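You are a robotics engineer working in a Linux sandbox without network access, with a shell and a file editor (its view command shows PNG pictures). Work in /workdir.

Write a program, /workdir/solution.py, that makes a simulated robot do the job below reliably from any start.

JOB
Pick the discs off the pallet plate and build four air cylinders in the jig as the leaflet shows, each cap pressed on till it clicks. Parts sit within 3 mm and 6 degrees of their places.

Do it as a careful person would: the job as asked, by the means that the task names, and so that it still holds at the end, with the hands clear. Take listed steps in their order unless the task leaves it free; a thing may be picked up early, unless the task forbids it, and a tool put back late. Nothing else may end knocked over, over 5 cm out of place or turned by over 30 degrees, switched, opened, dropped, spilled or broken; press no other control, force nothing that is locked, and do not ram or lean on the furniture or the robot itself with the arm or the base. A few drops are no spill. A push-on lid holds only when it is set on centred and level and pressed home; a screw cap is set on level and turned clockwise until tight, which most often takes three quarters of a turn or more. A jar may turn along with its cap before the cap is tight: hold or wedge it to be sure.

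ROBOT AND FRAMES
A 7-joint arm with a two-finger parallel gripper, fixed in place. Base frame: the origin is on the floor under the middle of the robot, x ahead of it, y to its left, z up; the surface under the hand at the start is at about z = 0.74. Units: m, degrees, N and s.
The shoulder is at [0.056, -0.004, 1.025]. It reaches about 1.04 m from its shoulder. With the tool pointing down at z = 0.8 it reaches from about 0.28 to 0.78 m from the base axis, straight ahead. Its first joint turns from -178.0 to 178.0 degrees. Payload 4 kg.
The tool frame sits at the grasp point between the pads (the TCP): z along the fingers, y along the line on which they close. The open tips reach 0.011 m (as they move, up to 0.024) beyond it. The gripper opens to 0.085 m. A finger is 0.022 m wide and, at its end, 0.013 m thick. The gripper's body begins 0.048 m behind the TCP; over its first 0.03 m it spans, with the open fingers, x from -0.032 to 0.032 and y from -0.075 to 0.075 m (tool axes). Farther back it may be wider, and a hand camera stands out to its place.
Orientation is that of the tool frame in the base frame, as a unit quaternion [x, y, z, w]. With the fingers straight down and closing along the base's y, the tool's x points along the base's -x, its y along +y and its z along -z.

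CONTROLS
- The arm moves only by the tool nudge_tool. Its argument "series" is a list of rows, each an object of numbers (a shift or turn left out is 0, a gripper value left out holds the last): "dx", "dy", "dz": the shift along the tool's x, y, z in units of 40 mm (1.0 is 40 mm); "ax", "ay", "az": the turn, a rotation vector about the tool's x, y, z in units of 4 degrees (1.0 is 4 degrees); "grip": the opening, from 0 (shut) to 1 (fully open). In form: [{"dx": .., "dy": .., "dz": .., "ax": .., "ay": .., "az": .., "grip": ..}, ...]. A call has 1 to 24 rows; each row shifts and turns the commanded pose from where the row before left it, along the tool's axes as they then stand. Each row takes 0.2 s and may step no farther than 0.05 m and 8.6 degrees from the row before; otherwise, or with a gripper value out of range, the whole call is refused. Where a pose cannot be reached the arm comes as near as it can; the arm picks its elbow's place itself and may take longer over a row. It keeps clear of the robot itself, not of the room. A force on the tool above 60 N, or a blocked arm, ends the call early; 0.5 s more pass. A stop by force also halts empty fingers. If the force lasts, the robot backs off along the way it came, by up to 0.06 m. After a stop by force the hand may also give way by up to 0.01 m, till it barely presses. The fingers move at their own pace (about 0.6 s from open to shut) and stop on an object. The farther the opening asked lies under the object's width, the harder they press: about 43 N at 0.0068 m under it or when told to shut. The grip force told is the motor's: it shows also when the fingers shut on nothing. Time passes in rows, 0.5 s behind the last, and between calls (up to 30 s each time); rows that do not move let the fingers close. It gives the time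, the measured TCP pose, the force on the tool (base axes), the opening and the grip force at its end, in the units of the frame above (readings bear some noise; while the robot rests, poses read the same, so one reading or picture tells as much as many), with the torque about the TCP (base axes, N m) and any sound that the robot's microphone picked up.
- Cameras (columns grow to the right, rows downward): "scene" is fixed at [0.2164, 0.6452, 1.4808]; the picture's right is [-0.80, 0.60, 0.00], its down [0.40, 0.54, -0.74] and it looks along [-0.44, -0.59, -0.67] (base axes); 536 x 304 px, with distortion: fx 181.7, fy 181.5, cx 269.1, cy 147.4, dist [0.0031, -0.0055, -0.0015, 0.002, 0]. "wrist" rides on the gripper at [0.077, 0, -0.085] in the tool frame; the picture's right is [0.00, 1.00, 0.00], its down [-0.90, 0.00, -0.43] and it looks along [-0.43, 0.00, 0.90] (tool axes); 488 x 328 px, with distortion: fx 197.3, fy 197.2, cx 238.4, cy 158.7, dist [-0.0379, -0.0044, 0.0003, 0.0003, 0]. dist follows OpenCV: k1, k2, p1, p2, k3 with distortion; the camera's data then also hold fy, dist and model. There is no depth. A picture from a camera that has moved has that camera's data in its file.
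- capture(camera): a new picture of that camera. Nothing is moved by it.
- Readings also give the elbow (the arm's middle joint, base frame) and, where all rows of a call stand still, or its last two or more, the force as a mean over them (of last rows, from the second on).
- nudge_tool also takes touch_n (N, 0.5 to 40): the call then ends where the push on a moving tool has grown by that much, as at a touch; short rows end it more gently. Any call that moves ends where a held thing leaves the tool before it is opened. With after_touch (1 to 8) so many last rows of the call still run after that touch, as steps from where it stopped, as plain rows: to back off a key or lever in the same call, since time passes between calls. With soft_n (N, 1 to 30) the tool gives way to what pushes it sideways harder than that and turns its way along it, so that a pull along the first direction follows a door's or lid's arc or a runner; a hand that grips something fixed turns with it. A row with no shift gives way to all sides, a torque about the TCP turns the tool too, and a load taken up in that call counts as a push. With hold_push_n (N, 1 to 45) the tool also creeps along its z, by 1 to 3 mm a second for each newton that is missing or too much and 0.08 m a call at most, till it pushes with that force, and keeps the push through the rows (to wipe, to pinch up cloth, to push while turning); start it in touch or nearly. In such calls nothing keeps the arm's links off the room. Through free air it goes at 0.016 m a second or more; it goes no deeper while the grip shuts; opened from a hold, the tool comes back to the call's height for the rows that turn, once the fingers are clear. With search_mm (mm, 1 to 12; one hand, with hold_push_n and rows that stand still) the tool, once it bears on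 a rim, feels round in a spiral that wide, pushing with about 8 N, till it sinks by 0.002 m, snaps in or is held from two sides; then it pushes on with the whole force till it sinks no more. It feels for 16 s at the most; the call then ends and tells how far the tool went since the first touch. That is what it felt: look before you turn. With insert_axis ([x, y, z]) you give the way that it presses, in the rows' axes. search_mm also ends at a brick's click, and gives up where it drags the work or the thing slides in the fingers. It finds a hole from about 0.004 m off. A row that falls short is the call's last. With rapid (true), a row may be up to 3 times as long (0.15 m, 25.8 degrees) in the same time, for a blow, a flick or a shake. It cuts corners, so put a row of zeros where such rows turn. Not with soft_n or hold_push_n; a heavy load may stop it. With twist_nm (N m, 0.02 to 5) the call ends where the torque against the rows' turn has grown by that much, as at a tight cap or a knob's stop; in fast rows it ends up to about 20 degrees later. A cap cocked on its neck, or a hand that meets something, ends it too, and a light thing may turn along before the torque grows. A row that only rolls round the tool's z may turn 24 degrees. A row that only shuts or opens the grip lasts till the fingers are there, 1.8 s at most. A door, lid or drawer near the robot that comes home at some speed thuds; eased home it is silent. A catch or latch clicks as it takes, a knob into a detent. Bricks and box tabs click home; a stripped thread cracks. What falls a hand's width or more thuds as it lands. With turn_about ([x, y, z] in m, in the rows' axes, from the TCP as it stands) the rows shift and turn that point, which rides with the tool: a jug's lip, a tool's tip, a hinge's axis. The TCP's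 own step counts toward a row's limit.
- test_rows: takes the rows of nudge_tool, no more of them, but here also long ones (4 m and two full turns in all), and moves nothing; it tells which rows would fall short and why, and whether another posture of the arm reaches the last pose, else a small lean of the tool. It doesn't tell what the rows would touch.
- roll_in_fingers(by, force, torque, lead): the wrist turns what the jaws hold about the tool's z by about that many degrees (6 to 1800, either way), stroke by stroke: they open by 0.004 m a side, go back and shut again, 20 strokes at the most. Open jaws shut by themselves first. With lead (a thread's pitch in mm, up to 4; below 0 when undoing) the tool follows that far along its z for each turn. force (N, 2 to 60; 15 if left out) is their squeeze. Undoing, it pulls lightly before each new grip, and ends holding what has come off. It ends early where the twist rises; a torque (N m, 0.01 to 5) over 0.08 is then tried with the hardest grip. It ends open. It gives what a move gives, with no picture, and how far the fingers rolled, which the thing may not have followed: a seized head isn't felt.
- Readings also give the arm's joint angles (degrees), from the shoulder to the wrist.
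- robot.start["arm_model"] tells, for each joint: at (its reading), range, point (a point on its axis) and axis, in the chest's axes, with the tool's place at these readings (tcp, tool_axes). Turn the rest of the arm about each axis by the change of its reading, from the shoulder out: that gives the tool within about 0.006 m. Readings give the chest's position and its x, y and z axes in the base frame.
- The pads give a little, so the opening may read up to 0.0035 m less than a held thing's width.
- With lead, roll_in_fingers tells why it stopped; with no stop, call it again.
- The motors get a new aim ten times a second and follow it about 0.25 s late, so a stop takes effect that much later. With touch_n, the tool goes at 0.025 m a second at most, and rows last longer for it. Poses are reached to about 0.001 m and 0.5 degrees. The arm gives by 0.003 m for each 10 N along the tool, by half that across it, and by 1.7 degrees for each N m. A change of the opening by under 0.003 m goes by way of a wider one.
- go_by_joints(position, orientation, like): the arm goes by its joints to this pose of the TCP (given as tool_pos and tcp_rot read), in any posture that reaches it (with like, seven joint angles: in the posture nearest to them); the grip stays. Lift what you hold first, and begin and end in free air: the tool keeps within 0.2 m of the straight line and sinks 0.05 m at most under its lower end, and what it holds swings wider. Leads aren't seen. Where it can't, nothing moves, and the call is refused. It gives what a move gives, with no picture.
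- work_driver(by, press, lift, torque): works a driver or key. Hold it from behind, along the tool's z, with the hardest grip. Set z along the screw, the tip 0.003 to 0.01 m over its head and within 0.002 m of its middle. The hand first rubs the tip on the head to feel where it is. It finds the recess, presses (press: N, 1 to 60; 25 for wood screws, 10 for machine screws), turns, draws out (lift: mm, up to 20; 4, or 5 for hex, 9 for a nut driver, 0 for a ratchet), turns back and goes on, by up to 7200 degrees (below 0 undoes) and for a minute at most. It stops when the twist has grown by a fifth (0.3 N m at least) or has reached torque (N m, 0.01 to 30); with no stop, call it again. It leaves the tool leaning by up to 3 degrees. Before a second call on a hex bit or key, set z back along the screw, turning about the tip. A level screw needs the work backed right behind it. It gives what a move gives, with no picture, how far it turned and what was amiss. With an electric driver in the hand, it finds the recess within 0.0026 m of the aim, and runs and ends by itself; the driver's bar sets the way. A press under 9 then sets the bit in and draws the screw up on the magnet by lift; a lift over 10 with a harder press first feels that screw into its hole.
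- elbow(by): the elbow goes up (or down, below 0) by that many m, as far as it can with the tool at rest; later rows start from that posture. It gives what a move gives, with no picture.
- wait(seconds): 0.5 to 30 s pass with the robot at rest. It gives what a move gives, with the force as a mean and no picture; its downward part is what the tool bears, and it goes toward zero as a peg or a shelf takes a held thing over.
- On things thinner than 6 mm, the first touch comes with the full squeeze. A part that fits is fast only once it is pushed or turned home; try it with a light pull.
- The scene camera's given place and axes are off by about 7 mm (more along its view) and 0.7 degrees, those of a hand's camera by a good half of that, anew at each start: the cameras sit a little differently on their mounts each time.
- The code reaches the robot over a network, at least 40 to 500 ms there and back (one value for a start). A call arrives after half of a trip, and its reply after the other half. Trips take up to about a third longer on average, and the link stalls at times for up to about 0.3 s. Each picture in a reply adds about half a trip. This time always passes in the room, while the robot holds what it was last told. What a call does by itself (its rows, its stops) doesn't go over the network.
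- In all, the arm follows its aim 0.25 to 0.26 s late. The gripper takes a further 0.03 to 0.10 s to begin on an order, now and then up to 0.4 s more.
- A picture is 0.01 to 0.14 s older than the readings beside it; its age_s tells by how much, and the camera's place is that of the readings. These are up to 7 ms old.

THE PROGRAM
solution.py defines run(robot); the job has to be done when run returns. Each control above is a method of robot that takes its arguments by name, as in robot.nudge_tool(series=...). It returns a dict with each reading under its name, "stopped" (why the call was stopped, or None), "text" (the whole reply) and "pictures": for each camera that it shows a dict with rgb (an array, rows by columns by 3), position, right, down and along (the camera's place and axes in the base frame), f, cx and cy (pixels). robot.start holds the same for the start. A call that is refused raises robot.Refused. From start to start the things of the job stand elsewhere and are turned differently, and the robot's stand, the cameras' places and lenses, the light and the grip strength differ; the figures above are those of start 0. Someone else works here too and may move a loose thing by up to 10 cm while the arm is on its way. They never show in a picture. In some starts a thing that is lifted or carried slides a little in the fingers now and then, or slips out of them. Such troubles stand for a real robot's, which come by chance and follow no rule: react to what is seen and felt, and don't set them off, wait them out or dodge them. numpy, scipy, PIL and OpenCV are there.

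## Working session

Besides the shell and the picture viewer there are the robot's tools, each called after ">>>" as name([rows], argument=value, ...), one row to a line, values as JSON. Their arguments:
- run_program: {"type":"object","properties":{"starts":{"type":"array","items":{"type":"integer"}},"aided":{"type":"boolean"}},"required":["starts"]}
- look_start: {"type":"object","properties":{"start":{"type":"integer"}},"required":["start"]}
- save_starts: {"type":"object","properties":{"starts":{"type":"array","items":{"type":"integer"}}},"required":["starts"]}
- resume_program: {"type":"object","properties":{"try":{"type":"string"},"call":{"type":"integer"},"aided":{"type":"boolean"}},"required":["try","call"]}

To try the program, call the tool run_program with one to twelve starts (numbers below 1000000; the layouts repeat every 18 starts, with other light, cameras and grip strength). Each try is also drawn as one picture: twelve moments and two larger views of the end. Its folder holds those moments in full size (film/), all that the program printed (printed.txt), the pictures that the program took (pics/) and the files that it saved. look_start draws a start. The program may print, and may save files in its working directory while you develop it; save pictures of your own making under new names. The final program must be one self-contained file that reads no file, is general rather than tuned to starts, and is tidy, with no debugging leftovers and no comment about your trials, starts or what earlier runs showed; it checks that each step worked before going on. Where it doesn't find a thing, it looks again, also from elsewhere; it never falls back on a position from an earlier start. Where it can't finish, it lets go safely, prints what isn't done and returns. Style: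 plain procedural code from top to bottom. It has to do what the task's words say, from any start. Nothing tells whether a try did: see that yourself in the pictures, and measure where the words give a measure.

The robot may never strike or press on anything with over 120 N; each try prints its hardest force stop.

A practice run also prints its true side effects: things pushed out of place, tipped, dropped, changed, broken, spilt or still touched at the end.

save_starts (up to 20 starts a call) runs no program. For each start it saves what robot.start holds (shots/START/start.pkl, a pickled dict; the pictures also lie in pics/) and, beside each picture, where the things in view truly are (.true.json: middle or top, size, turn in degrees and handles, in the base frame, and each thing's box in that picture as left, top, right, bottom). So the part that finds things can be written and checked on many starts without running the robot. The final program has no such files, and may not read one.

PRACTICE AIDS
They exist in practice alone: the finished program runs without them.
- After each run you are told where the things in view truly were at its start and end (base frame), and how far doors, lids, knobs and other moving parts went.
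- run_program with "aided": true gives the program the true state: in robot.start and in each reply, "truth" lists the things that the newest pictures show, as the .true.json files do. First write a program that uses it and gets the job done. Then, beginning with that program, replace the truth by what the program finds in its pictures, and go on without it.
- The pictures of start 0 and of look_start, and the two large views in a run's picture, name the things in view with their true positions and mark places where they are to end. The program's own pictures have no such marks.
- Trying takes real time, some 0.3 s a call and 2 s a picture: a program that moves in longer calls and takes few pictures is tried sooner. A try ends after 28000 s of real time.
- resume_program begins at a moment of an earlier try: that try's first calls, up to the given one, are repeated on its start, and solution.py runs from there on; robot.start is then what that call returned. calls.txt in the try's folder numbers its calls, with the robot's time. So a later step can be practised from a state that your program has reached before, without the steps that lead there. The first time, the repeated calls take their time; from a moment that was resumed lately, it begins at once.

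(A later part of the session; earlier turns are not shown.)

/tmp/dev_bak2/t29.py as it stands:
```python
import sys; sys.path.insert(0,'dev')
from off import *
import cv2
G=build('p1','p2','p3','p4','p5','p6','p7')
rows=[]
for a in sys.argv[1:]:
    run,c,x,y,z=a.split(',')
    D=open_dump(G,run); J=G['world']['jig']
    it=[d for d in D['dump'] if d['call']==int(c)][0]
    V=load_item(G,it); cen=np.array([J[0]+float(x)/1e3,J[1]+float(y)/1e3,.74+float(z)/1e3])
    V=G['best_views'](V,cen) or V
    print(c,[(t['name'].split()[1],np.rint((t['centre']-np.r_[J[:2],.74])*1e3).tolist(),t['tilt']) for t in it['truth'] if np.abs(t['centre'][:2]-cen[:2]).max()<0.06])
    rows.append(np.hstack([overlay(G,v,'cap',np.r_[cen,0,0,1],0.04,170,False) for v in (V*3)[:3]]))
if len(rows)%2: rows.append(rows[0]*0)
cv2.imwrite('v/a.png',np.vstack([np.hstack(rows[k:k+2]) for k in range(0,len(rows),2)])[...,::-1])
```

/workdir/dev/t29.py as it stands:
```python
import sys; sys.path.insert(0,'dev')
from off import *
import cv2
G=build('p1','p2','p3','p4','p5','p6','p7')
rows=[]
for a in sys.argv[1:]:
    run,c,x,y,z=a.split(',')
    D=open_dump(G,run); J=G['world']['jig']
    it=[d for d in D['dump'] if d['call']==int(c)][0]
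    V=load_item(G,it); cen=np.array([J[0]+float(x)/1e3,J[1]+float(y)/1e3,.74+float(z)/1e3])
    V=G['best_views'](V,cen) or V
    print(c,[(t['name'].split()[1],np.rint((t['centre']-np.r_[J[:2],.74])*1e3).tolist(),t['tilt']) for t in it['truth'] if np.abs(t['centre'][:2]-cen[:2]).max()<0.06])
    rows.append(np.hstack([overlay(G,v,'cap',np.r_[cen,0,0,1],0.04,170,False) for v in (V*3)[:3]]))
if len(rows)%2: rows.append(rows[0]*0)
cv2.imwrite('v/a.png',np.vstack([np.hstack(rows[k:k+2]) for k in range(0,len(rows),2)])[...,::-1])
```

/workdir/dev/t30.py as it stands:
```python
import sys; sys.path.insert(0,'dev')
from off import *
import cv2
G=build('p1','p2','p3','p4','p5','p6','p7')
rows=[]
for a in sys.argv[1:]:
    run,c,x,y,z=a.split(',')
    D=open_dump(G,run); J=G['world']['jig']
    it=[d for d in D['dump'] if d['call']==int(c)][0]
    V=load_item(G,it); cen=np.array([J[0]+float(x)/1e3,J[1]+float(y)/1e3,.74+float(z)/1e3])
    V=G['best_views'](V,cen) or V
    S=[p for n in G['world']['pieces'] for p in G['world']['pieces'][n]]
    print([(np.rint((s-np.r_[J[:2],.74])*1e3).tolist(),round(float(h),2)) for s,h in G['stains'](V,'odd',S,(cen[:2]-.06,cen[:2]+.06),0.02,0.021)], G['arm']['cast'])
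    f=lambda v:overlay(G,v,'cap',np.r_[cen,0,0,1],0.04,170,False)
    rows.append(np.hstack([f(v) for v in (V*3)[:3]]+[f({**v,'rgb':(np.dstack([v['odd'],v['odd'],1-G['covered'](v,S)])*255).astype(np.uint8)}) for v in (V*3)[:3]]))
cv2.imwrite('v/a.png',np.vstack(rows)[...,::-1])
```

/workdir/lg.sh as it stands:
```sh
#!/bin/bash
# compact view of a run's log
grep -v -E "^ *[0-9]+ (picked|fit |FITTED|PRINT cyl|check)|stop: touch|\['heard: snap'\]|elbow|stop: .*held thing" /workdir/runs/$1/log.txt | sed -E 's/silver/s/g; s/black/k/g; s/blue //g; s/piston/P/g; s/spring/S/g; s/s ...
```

```bash
cd /workdir && ./lg.sh 024_start54 170 | sed -n '/^ 429/,/^ 543/p' | head -9;  ./lg.sh 024_start57 170 | sed -n '/^ 350/,/^ 511/p' | grep -v tests; grep -h "PRINT cyl" runs/024*/log.txt; python3 dev/t29.py 024_start54,467,-72,426,20 024_start54,477,-72,426,20 024_start57,372,-102,154,11 024_start57,382,-102,154,11 2>&1 | tail -4
```

```text
 429 find 2v s D [72,312,59] L0.24
 429 grasp s D [72,312,59] T180 L0.24 err[0.6,-1.2,0.5] -> cost 11.9 d0 bite 6.2 yaw 135 lean -50
 444 set down s D [-79,431,12] L0.24
 456 find 3v  MISS D [-72,426,20] T90
 465 find 3v red D [9,314,59] L0.63 | k D [-100,310,11] L0.38/0.80 | s S [-78,422,9] T63 L0.20/0.71 MISS D [-72,426,20] T90
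 477 find 3v  MISS D [-72,426,20] T90
 478 SEARCH BENCH
 528 find 15v cap [-84,-434,4] T180 L0.57 | cap [161,-184,9] T22 L0.47 | s S [152,-159,8] T88 L0.34/0.67 | s P [28,-270,24] L0.29/0.81 MISS D [-72,426,20] T90
 543 find 4v 
 350 find 3v k D [-91,171,11] T180 L0.30/0.80
 350 FLIPPED
 350 grasp k D [-91,171,11] T180 L0.30/0.80 err[-0.2,0,0] T180 -> cost 12.3 d0 bite 8.6 yaw 105 lean -40
 360 TROUBLE c[450.9,155.8,793.8] 32.1 [69,57,26,101,31,54,-64]
 372 find 3v red D [9,314,59] L0.62 | red D [8,188,59] L0.60 | s D [39,163,62] L0.24 MISS D [-102,154,11] T180
 380 find 2v red D [9,187,59] L0.50
 392 find 3v cap [-66,-379,4] L0.46
 393 SEARCH BENCH
 442 find 15v s D [71,312,59] L0.23 | cap [-119,-305,4] T180 L0.57 | k D [-102,154,11] T180 L0.38/0.81 | s S [-45,-362,9] T50 L0.31/0.66
 455 find 4v 
 455 === test D
 463 find 2v s D [72,312,59] L0.29
 463 grasp s D [72,312,59] T180 L0.29 err[0.7,-1,0.5] -> cost 11.7 d0 bite 6.2 yaw 135 lean -50
 477 set down s D [-91,329,12] L0.29
 488 find 3v  MISS D [-87,322,20] T90
 498 find 3v red D [9,314,59] L0.53 MISS D [-87,322,20] T90
 510 find 3v s P [-17,-307,24] L0.42/0.78 | cap [-66,-379,4] L0.46
 511 SEARCH BENCH
 131 PRINT cylinder
 261 PRINT cylinder
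 360 PRINT cylinder
  File "/workdir/dev/t29.py", line 9, in <module>
    it=[d for d in D['dump'] if d['call']==int(c)][0]
       ~~~~~~~~~~~~~~~~~~~~~~~~~~~~~~~~~~~~~~~~~~~^^^
IndexError: list index out of range
```

```bash
cd /workdir && python3 dev/t30.py 024_start54,456,-72,426,20 024_start54,477,-72,426,20 024_start57,488,-87,322,20 024_start57,498,-87,322,20
```

```text
[([-74.0, 426.0, 21.0], 0.67)] [-0.0106  0.      0.0175]
[([-74.0, 428.0, 21.0], 0.66)] [-0.0106  0.      0.0175]
[([-87.0, 322.0, 21.0], 0.62)] [ 0.0294  0.     -0.0146]
[([-89.0, 326.0, 21.0], 0.7)] [ 0.0294  0.     -0.0146]
```

View /workdir/v/a.png

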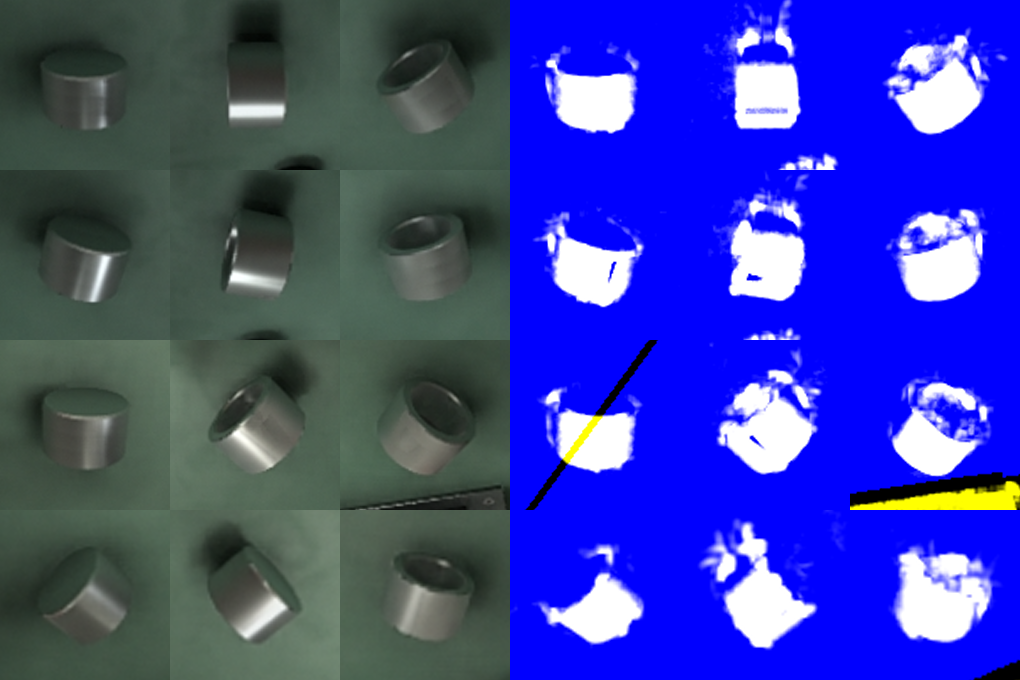

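```bash
cd /workdir; wc -l dev/p*.py dev/dbg.py; cat dev/p1.py dev/p2.py
```

```text
  177 dev/p1.py
  211 dev/p2.py
  177 dev/p3.py
  189 dev/p4.py
  209 dev/p5.py
  231 dev/p6.py
  262 dev/p7.py
  120 dev/dbg.py
 1576 total
"""Build four air cylinders in the jig: discs, then pistons, then springs, then caps."""
from contextlib import suppress

import cv2
import numpy as np
from scipy.optimize import least_squares
from scipy.spatial.transform import Rotation

TABLE = 0.74
UP = np.array([0.0, 0.0, 1.0])
SHOULDER = np.array([0.06, 0.0, 1.025])
UPPER_ARM, FOREARM, HAND = 0.421, 0.314, 0.31
FULL_OPENING = 0.085
HOME = np.array([0.48, -0.05, 1.05])
HOME_JOINTS = [0, 15, 0, 85, 0, 80, -90]

arm = {}
world = {}
rng = np.random.default_rng(0)


class Trouble(Exception):
    """A step went otherwise than planned."""


# ---------------------------------------------------------------- geometry

def unit(v):
    return v / np.maximum(np.linalg.norm(v, axis=-1, keepdims=True), 1e-12)


def dot(a, b):
    return np.einsum('...i,...i->...', a, b)


def wrap(degrees):
    return (degrees + 180) % 360 - 180


def angle_between(a, b):
    return np.degrees(np.arccos(np.clip(dot(a, b), -1, 1)))


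def grid(*values):
    """All combinations of the values, one per row."""
    return np.stack(np.meshgrid(*values, indexing='ij'), -1).reshape(-1, len(values)).astype(float)


def placed(points, poses):
    """Points of a fixture in the base frame, for poses (x, y, yaw)."""
    x, y, yaw = np.asarray(poses, float).T[..., None]
    u, v, z = np.asarray(points, float).T
    c, s = np.cos(np.radians(yaw)), np.sin(np.radians(yaw))
    return np.stack([x + c * u - s * v, y + s * u + c * v, z + 0 * x], -1)


def tool_rotation(yaw, lean=0.0):
    """Fingers down and closing level, the camera toward yaw; a positive lean lifts the camera."""
    yaw, lean = np.radians(np.broadcast_arrays(yaw, lean))
    x = np.stack([np.cos(yaw) * np.cos(lean), np.sin(yaw) * np.cos(lean), np.sin(lean)], -1)
    y = np.stack([np.sin(yaw), -np.cos(yaw), 0 * yaw], -1)
    return np.stack([x, y, np.cross(x, y)], -1)


def tip_depth(opening):
    """How far the fingertips reach beyond the TCP."""
    return np.sqrt(0.057 ** 2 - (opening / 2 - 0.006) ** 2) - 0.0327


def strain(pos, rot):
    """How awkward a pose is for the arm: 0 when easy, 1 and more when out of its range."""
    along = rot[..., 2]
    wrist = pos - HAND * along - SHOULDER
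    span = np.linalg.norm(wrist, axis=-1)
    outward = unit(wrist * [1, 1, 0])
    corner = (span ** 2 + FOREARM ** 2 - UPPER_ARM ** 2) / (2 * span * FOREARM)
    slope = np.arcsin(wrist[..., 2] / span) - np.arccos(np.clip(corner, -1, 1))
    forearm = outward * np.cos(slope)[..., None] + UP * np.sin(slope)[..., None]
    hinge = np.cross(UP, outward)
    droop = 90 - angle_between(along, np.cross(hinge, forearm))
    bend, roll = angle_between(forearm, along), angle_between(hinge, -rot[..., 1])
    return np.max([0 * span, (span - 0.64) / 0.08, (0.30 - span) / 0.052, (bend - 95) / 15,
                   (roll - 115) / 45, (30 - droop) / 25], 0)


def path(pos0, rot0, pos1, rot1, step=0.04):
    """Poses along a straight line; the tool turns the way round that the last joint allows."""
    flip = Rotation.from_rotvec([np.pi, 0, 0])
    ends = []
    for pos, rot in ((pos0, rot0), (pos1, rot1)):
        swing = unit(np.cross(-UP, rot[:, 2])) * angle_between(-UP, rot[:, 2])
        side = Rotation.from_rotvec(-swing, degrees=True).apply(rot[:, 0])
        bearing = np.degrees(np.arctan2(pos[1], pos[0] - SHOULDER[0]))
        yaw = bearing + wrap(np.degrees(np.arctan2(side[1], side[0])) - bearing)
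        ends.append(np.r_[pos, swing, yaw])
    change = ends[1] - ends[0]
    turn = np.linalg.norm(change[3:6]) + abs(change[6])
    count = int(np.ceil(max(np.linalg.norm(change[:3]) / step, turn / 8.2, 1)))
    poses = np.linspace(ends[0], ends[1], count + 1)
    rots = (Rotation.from_rotvec(poses[:, 3:6], degrees=True)
            * Rotation.from_rotvec(poses[:, 6:] * UP, degrees=True) * flip)
    return poses[:, :3], rots.as_matrix()


# ---------------------------------------------------------------- arm and gripper

def note(reply):
    arm['pos'] = np.array(reply['tool_pos'], float)
    arm['rot'] = Rotation.from_quat(reply['tcp_rot']).as_matrix()
    arm['opening'] = reply['grip_width']
    arm['joints'] = np.array(reply['joint angles'])
    arm['clicks'] += sum(line.startswith('heard') and 'snap' in line for line in reply['text'].split('\n'))
    return reply


def act(robot, control, **arguments):
    try:
        return note(getattr(robot, control)(**arguments))
    except robot.Refused as refusal:
        raise Trouble(str(refusal)) from refusal


def move(robot, pos, rot=None, step=0.04, touch=None):
    """Go straight to a pose; with touch (N), stop at a contact and return whether there was one."""
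    start, pos = arm['aim'], np.array(pos, float)
    rot = arm['aim_rot'] if rot is None else rot
    points, rots = path(start, arm['aim_rot'], pos, rot, step)
    shifts = np.einsum('nji,nj->ni', rots[:-1], np.diff(points, axis=0)) / 0.04
    turns = Rotation.from_matrix(rots[:-1].transpose(0, 2, 1) @ rots[1:]).as_rotvec(degrees=True) / 4
    rows = [dict(zip(('dx', 'dy', 'dz', 'ax', 'ay', 'az'), row)) for row in np.c_[shifts, turns].tolist()]
    options = {'touch_n': touch} if touch else {}
    for first in range(0, len(rows), 24):
        stopped = act(robot, 'nudge_tool', series=rows[first:first + 24], **options)['stopped']
        if stopped:
            break
    if stopped and touch and 'as much as was asked' in stopped:
        way = unit(pos - start)
        arm['aim'], arm['aim_rot'] = start + way * dot(arm['pos'] - start, way), rot
        return True
    if stopped or np.linalg.norm(arm['pos'] - pos) > 0.008 or np.abs(arm['rot'] - rot).max() > 0.06:
        arm['aim'], arm['aim_rot'] = arm['pos'], arm['rot']
        raise Trouble(stopped or 'the arm fell short of its aim')
    arm['aim'], arm['aim_rot'] = pos + 0.15 * np.clip(arm['pos'] - pos, -0.002, 0.002), rot
    return False


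def grip(robot, opening):
    act(robot, 'nudge_tool', series=[{'grip': float(np.clip(opening / FULL_OPENING, 0, 1))}])


def go_home(robot):
    """Go by the joints to a high pose with the elbow up, which also fixes the commanded pose."""
    rot = tool_rotation(-90)
    act(robot, 'go_by_joints', position=HOME.tolist(), orientation=Rotation.from_matrix(rot).as_quat().tolist(),
        like=HOME_JOINTS)
    arm['aim'], arm['aim_rot'] = HOME, rot


# ---------------------------------------------------------------- hand camera

def camera_axes(picture):
    return Rotation.from_matrix(np.column_stack([picture[k] for k in ('right', 'down', 'along')])).as_matrix()


def set_up_camera(start):
    """Take the camera's nominal mount from the start's readings."""
    picture = start['pictures']['wrist']
    axes = camera_axes(picture)
    arm['mount_pos'] = axes.T @ (picture['position'] - arm['pos'])
    arm['mount_rot'] = arm['rot'].T @ axes
    arm['mount_error'] = np.zeros(6)


def capture(robot):
    act(robot, 'wait', seconds=0.5)
    picture = robot.capture(camera='wrist')['pictures']['wrist']
    return {**make_view(picture, arm['pos'], arm['opening']), 'stand': (arm['aim'], arm['aim_rot'])}


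MAT_COLOUR = np.array([-0.23, 0.0, -0.16], np.float32)


def ramp(value, low, high):
    return np.clip((value - low) / (high - low), 0, 1)


def colour_cast(tone):
    """How far the green mat's colour in a picture is from its plain colour."""
    red, green, blue = tone.transpose(2, 0, 1)
    mat = (2 * green - red - blue > 0.24) & (np.abs(red - blue) < 0.3) & (green > 4.2)
    return np.median((tone - green[..., None])[mat], 0) - MAT_COLOUR if mat.sum() > 2000 else 0


def make_view(picture, pos, opening):
    """A picture with its camera's data, its colour classes and the part that the fingers leave free."""
    axes = camera_axes(picture)
    tone = np.log(cv2.GaussianBlur(picture['rgb'].astype(np.float32), (0, 0), 0.6) + 12)
    if 'cast' not in arm:
        arm['cast'] = colour_cast(tone)
    tone -= arm['cast']
    view = {'axes': axes, 'pos': pos + axes @ arm['mount_pos'], 'tone': tone, 'rgb': picture['rgb'],
            'source': (picture, pos, opening), 'lens': np.r_[[picture[k] for k in ('f', 'fy', 'cx', 'cy')], picture['dist']].tolist()}
    red, green, blue = tone.transpose(2, 0, 1)
    view['green'] = ramp(green - red, 0.1, 0.17) * ramp(green - blue, 0.03, 0.1)
    view['cream'] = ramp(green - blue, 0.06, 0.11) * ramp(np.abs(green - red), 0.15, 0.08) * ramp(green, 4.5, 4.9)
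    if 'tray' in world:
        view['cream'] *= covered(view, [placed(slab(*TRAY, 0.01), world['tray'])])
    view['pale'] = ramp(green - red, 0.17, 0.1) * ramp(red, 4.5, 4.9)
    view['yellow'] = ramp(np.minimum(red, green) - blue, 0.35, 0.7)
    view['blue'] = ramp(blue - red, 0.15, 0.45)
    view['red'] = ramp(red - green, 0.2, 0.5)
    view['black'] = ramp(tone.max(2), 4.6, 4.2)
    view['shade'] = np.exp(tone) / 255
    slopes = [cv2.Sobel(view['shade'], -1, *order, scale=1 / 8) for order in ((1, 0), (0, 1))]
    view['edge'] = np.tanh(np.sqrt(np.square(slopes).sum((0, 3))) / 0.08)
    view['grey'] = 1 - np.max([view[name] for name in ('green', 'cream', 'blue', 'red')], 0)
    corners = np.sqrt(np.abs(cv2.cornerMinEigenVal(green.copy(), 5)))
    view['odd'] = np.maximum(view['grey'] * ramp(picture['rgb'].max(2).astype(np.float32), 252, 240), ramp(corners, 0.02, 0.06)).astype(np.float32)
    if 'tray' in world:
        labels = covered(view, [placed(slab(*label, TRAY[4]), world['tray']) for label in TRAY_LABELS]) > 0
        plain = green[view['cream'] > 0.5]
        dark = np.log(255 * cv2.GaussianBlur(view['shade'][..., 1], (0, 0), 1.5)) - (np.median(plain) if len(plain) else 5.5)
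        view['odd'][labels] = ramp(dark, -0.25, -0.55)[labels]
    view['plain'] = np.zeros_like(red)
    free = np.ones(red.shape, np.uint8)
    for block in hand_blocks(opening)[:4] + [[(-0.02, 0.02), (-0.075, 0.075), (-0.08, -0.048)]]:
        corners = project(view, pos + grid(*block) @ arm['mount_rot'] @ axes.T)
        cv2.fillConvexPoly(free, cv2.convexHull(np.clip(corners, -3000, 3000).astype(np.int32)), 0)
    view['free'] = cv2.erode(free, np.ones((9, 9)), borderValue=0).astype(np.float32)
    return view


def hand_blocks(opening):
    """The hand as boxes in tool axes: two pads, two links, body, camera and wrist."""
    side, tip = opening / 2, tip_depth(opening)
    blocks = [[(-0.011, 0.011), (sign * side, sign * (side + 0.013)), (tip - 0.04, tip)] for sign in (-1, 1)]
    blocks += [[(-0.019, 0.019), (sign * (side + 0.002), sign * (side + 0.028)), (-0.06, tip - 0.04)]
               for sign in (-1, 1)]
    return blocks + [[(-0.035, 0.035), (-0.075, 0.075), (-0.08, -0.052)],
                     [(0.03, 0.1), (-0.05, 0.05), (-0.13, -0.075)],
                     [(-0.048, 0.048), (-0.048, 0.048), (-0.35, -0.08)]]


def eye(view):
    """The camera's place and axes, with the error of its mount taken out."""
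    error = arm['mount_error']
    return view['pos'] + view['axes'] @ error[:3], view['axes'] @ Rotation.from_rotvec(error[3:]).as_matrix()


def project(view, points):
    pos, axes = eye(view)
    fx, fy, cx, cy, k1, k2, p1, p2, k3 = view['lens']
    local = (points - pos.astype(points.dtype)) @ axes.astype(points.dtype)
    depth = np.maximum(local[..., 2], 1e-4)
    x, y = local[..., 0] / depth, local[..., 1] / depth
    r = np.minimum(x * x + y * y, 3.0)
    gain = 1 + r * (k1 + r * (k2 + r * k3))
    return np.stack([fx * (x * gain + 2 * p1 * x * y + p2 * (r + 2 * x * x)) + cx,
                     fy * (y * gain + 2 * p2 * x * y + p1 * (r + 2 * y * y)) + cy], -1)


def sample(image, pixels):
    """The image's values at a table of pixel places; 0 outside of it."""
    return cv2.remap(image, np.clip(pixels, -9, 9999).astype(np.float32), None, cv2.INTER_LINEAR)


def covered(view, solids):
    """The part of a view that convex solids, given by their points, cover."""
    mask = np.zeros(view['tone'].shape[:2], np.float32)
    size = np.array(mask.shape[::-1])
    for points in solids:
        pixels = project(view, points)
        pixels = pixels[(np.abs(pixels - size / 2) < 0.7 * size).all(1)]
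        if len(pixels) > 2:
            cv2.fillConvexPoly(mask, cv2.convexHull(np.rint(pixels).astype(np.int32)), 1)
    return cv2.dilate(mask, np.ones((3, 3)))


def level_grid(centre, half, cell):
    """A level square of points."""
    steps = np.arange(-round(half / cell), round(half / cell) + 1) * cell
    return centre + grid(steps, steps, [0]).reshape(len(steps), len(steps), 3)


def evolve(score, seeds, spread, rounds=14, size=200):
    """Improve the best seeds by ever smaller random changes; gives the best one and its score."""
    seeds = np.array(seeds, float)
    values = np.concatenate([score(seeds[k:k + 1000]) for k in range(0, len(seeds), 1000)])
    for k in range(rounds):
        best = np.argsort(-values)[:size // 8]
        base, plus, minus = seeds[best[rng.integers(len(best), size=(3, size))]]
        trials = base + 0.5 * (plus - minus) + rng.normal(size=base.shape) * spread * 0.75 ** k
        seeds, values = np.vstack([seeds[best], trials]), np.r_[values[best], score(trials)]
    return seeds[values.argmax()], values.max()


# ---------------------------------------------------------------- fixtures

def outline(x0, x1, y0, y1, z, offsets):
    """Points round a level rectangle, so far outside of its edges."""
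    along = np.linspace(0.12, 0.88, 5)
    return np.vstack([np.vstack([grid([x0 - d, x1 + d], y0 + (y1 - y0) * along, [z]),
                                 grid(x0 + (x1 - x0) * along, [y0 - d, y1 + d], [z])]) for d in offsets])


def find_fixture(views, marks, region):
    """The pose (x, y, yaw) at which the marks (points, colour, wanted or not) fit best, and how well."""
    def score(poses):
        total = 0
        for points, colour, sign in marks:
            votes, seen = 0, 0
            for view in views:
                pixels = project(view, placed(points, poses))
                free = sample(view['free'], pixels)
                votes, seen = votes + free * (2 * sample(view[colour], pixels) - 1), seen + free
            total = total + sign * (votes / (seen + 0.2)).mean(1)
        return total / len(marks)
    return evolve(score, rng.uniform(*region, (int(np.clip(np.prod(np.ptp(region, axis=0)[:2]) * 15000, 500, 8000)), 3)), [0.01, 0.01, 4], 16)


def track_mark(view, reference, point):
    """The pixel at which a view shows what the reference shows at a point of the jig, or None."""
    cell, reach = 0.00025, 12
    patches = []
    for source, half in ((view, 0.005 + reach * cell), (reference, 0.005)):
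        pixels = project(source, level_grid(point, half, cell))
        if sample(source['free'], pixels).mean() < 0.9:
            return None
        red, _, blue = sample(source['tone'], pixels).transpose(2, 0, 1)
        patches.append(red - blue if point[2] < JIG_TOP - 0.003 else red.copy())
    match = cv2.matchTemplate(*patches, cv2.TM_CCOEFF_NORMED)
    peak = np.array(np.unravel_index(match.argmax(), match.shape))
    if match.max() < 0.65 or np.abs(peak - reach).max() == reach:
        return None
    lines = match[peak[0] - 1:peak[0] + 2, peak[1]], match[peak[0], peak[1] - 1:peak[1] + 2]
    fine = [(c - a) / (4 * b - 2 * a - 2 * c) for a, b, c in lines]
    return project(view, point + np.r_[peak + fine - reach, 0] * cell)


def adjust_mount(sightings, marks):
    """Fit the camera's mount and the marks' places to sightings (view, mark's number, pixel)."""
    def misfit(x):
        arm['mount_error'], points = x[:6], x[6:].reshape(-1, 3)
        return np.concatenate([project(view, points[k]) - pixel for view, k, pixel in sightings]
                              + [x[:3] / 0.02, x[3:6] / 0.03, (points - JIG_MARKS)[:, 2] / 0.002])

    fit = least_squares(misfit, np.r_[arm['mount_error'], marks.ravel()], loss='soft_l1', f_scale=0.3, x_scale='jac')
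    arm['mount_error'] = fit.x[:6]
    return fit.x[6:].reshape(-1, 3), np.median(np.abs(fit.fun[:2 * len(sightings)]))


def calibrate(views):
    """Find the error of the camera's mount at which all views agree on the jig; tells whether they do."""
    for reach in (0.02, 0.008):
        near = world['jig'] + np.outer([-1, 1], [reach, reach, 3])
        poses = [find_fixture([view], JIG_LOOK, near)[0] for view in views]
        sightings = [(view, k, pixel) for view, pose in zip(views, poses)
                     for k, pixel in enumerate(project(view, placed(JIG_MARKS, pose)))]
        marks, _ = adjust_mount(sightings, placed(JIG_MARKS, world['jig']))
        world['jig'] = find_fixture(views, JIG_LOOK, near)[0]
    for _ in range(2):
        sightings = []
        for k, mark in enumerate(marks):
            tracks = [[(view, k, track_mark(view, reference, mark)) for view in views] for reference in views]
            sightings += max(([s for s in track if s[2] is not None] for track in tracks), key=len)
        if len(sightings) < 3 * len(marks):
            return False
        marks, misfit = adjust_mount(sightings, marks)
    arm['dbg'] = marks, len(sightings), misfit
    return misfit < 0.25


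JIG_TOP, POCKET_RADIUS = 0.762, 0.022
POCKETS = np.array([(-0.038, 0.038, JIG_TOP), (-0.038, -0.038, JIG_TOP), (0.038, 0.038, JIG_TOP), (0.038, -0.038, JIG_TOP)])
JIG_MARKS = np.vstack([POCKETS + [-0.028, 0.027, 0], grid([-0.085], [-0.0595, 0.0595], [0.7565])])
STRIPE = (-0.09, -0.08, -0.0595, 0.0595, 0.7565)
JIG_BASE = (-0.0905, 0.08, -0.0875, 0.0875, 0.756)
RING = np.array([(np.cos(a), np.sin(a), 0) for a in np.radians(np.arange(0, 360, 15))])
JIG_LOOK = [(outline(*STRIPE, [-0.0007, -0.0015, -0.004]), 'yellow', 1), (outline(*STRIPE, [0.0007, 0.0015, 0.004]), 'yellow', -1),
            (outline(*JIG_BASE, [-0.005, -0.02, -0.04]), 'green', -1), (outline(*JIG_BASE, [0.012, 0.03]), 'green', 1),
            (np.vstack([pocket + POCKET_RADIUS * RING for pocket in POCKETS]), 'edge', 1)]
TRAY = (-0.1, 0.1, -0.11, 0.11, 0.748)
TRAY_LOOK = [(outline(*TRAY, [-0.001, -0.003, -0.008, -0.03, -0.06]), 'cream', 1),
             (outline(*TRAY, [-0.001, -0.002]), 'green', -1), (outline(*TRAY, [0.001, 0.002, 0.008, 0.025]), 'green', 1)]
PALLET = (-0.0575, 0.0575, -0.0925, 0.0925, 0.789)
PALLET_LOOK = [(outline(*PALLET, [-0.002, -0.008, -0.03]), 'green', -1), (outline(*PALLET, [0.002, 0.008, 0.03]), 'green', 1),
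               (outline(*PALLET, [-0.005]), 'cream', -1),
               (np.vstack([(-0.031, y, 0.805) + 0.012 * RING[::2] for y in (-0.063, 0.063)]), 'red', 1)]
```

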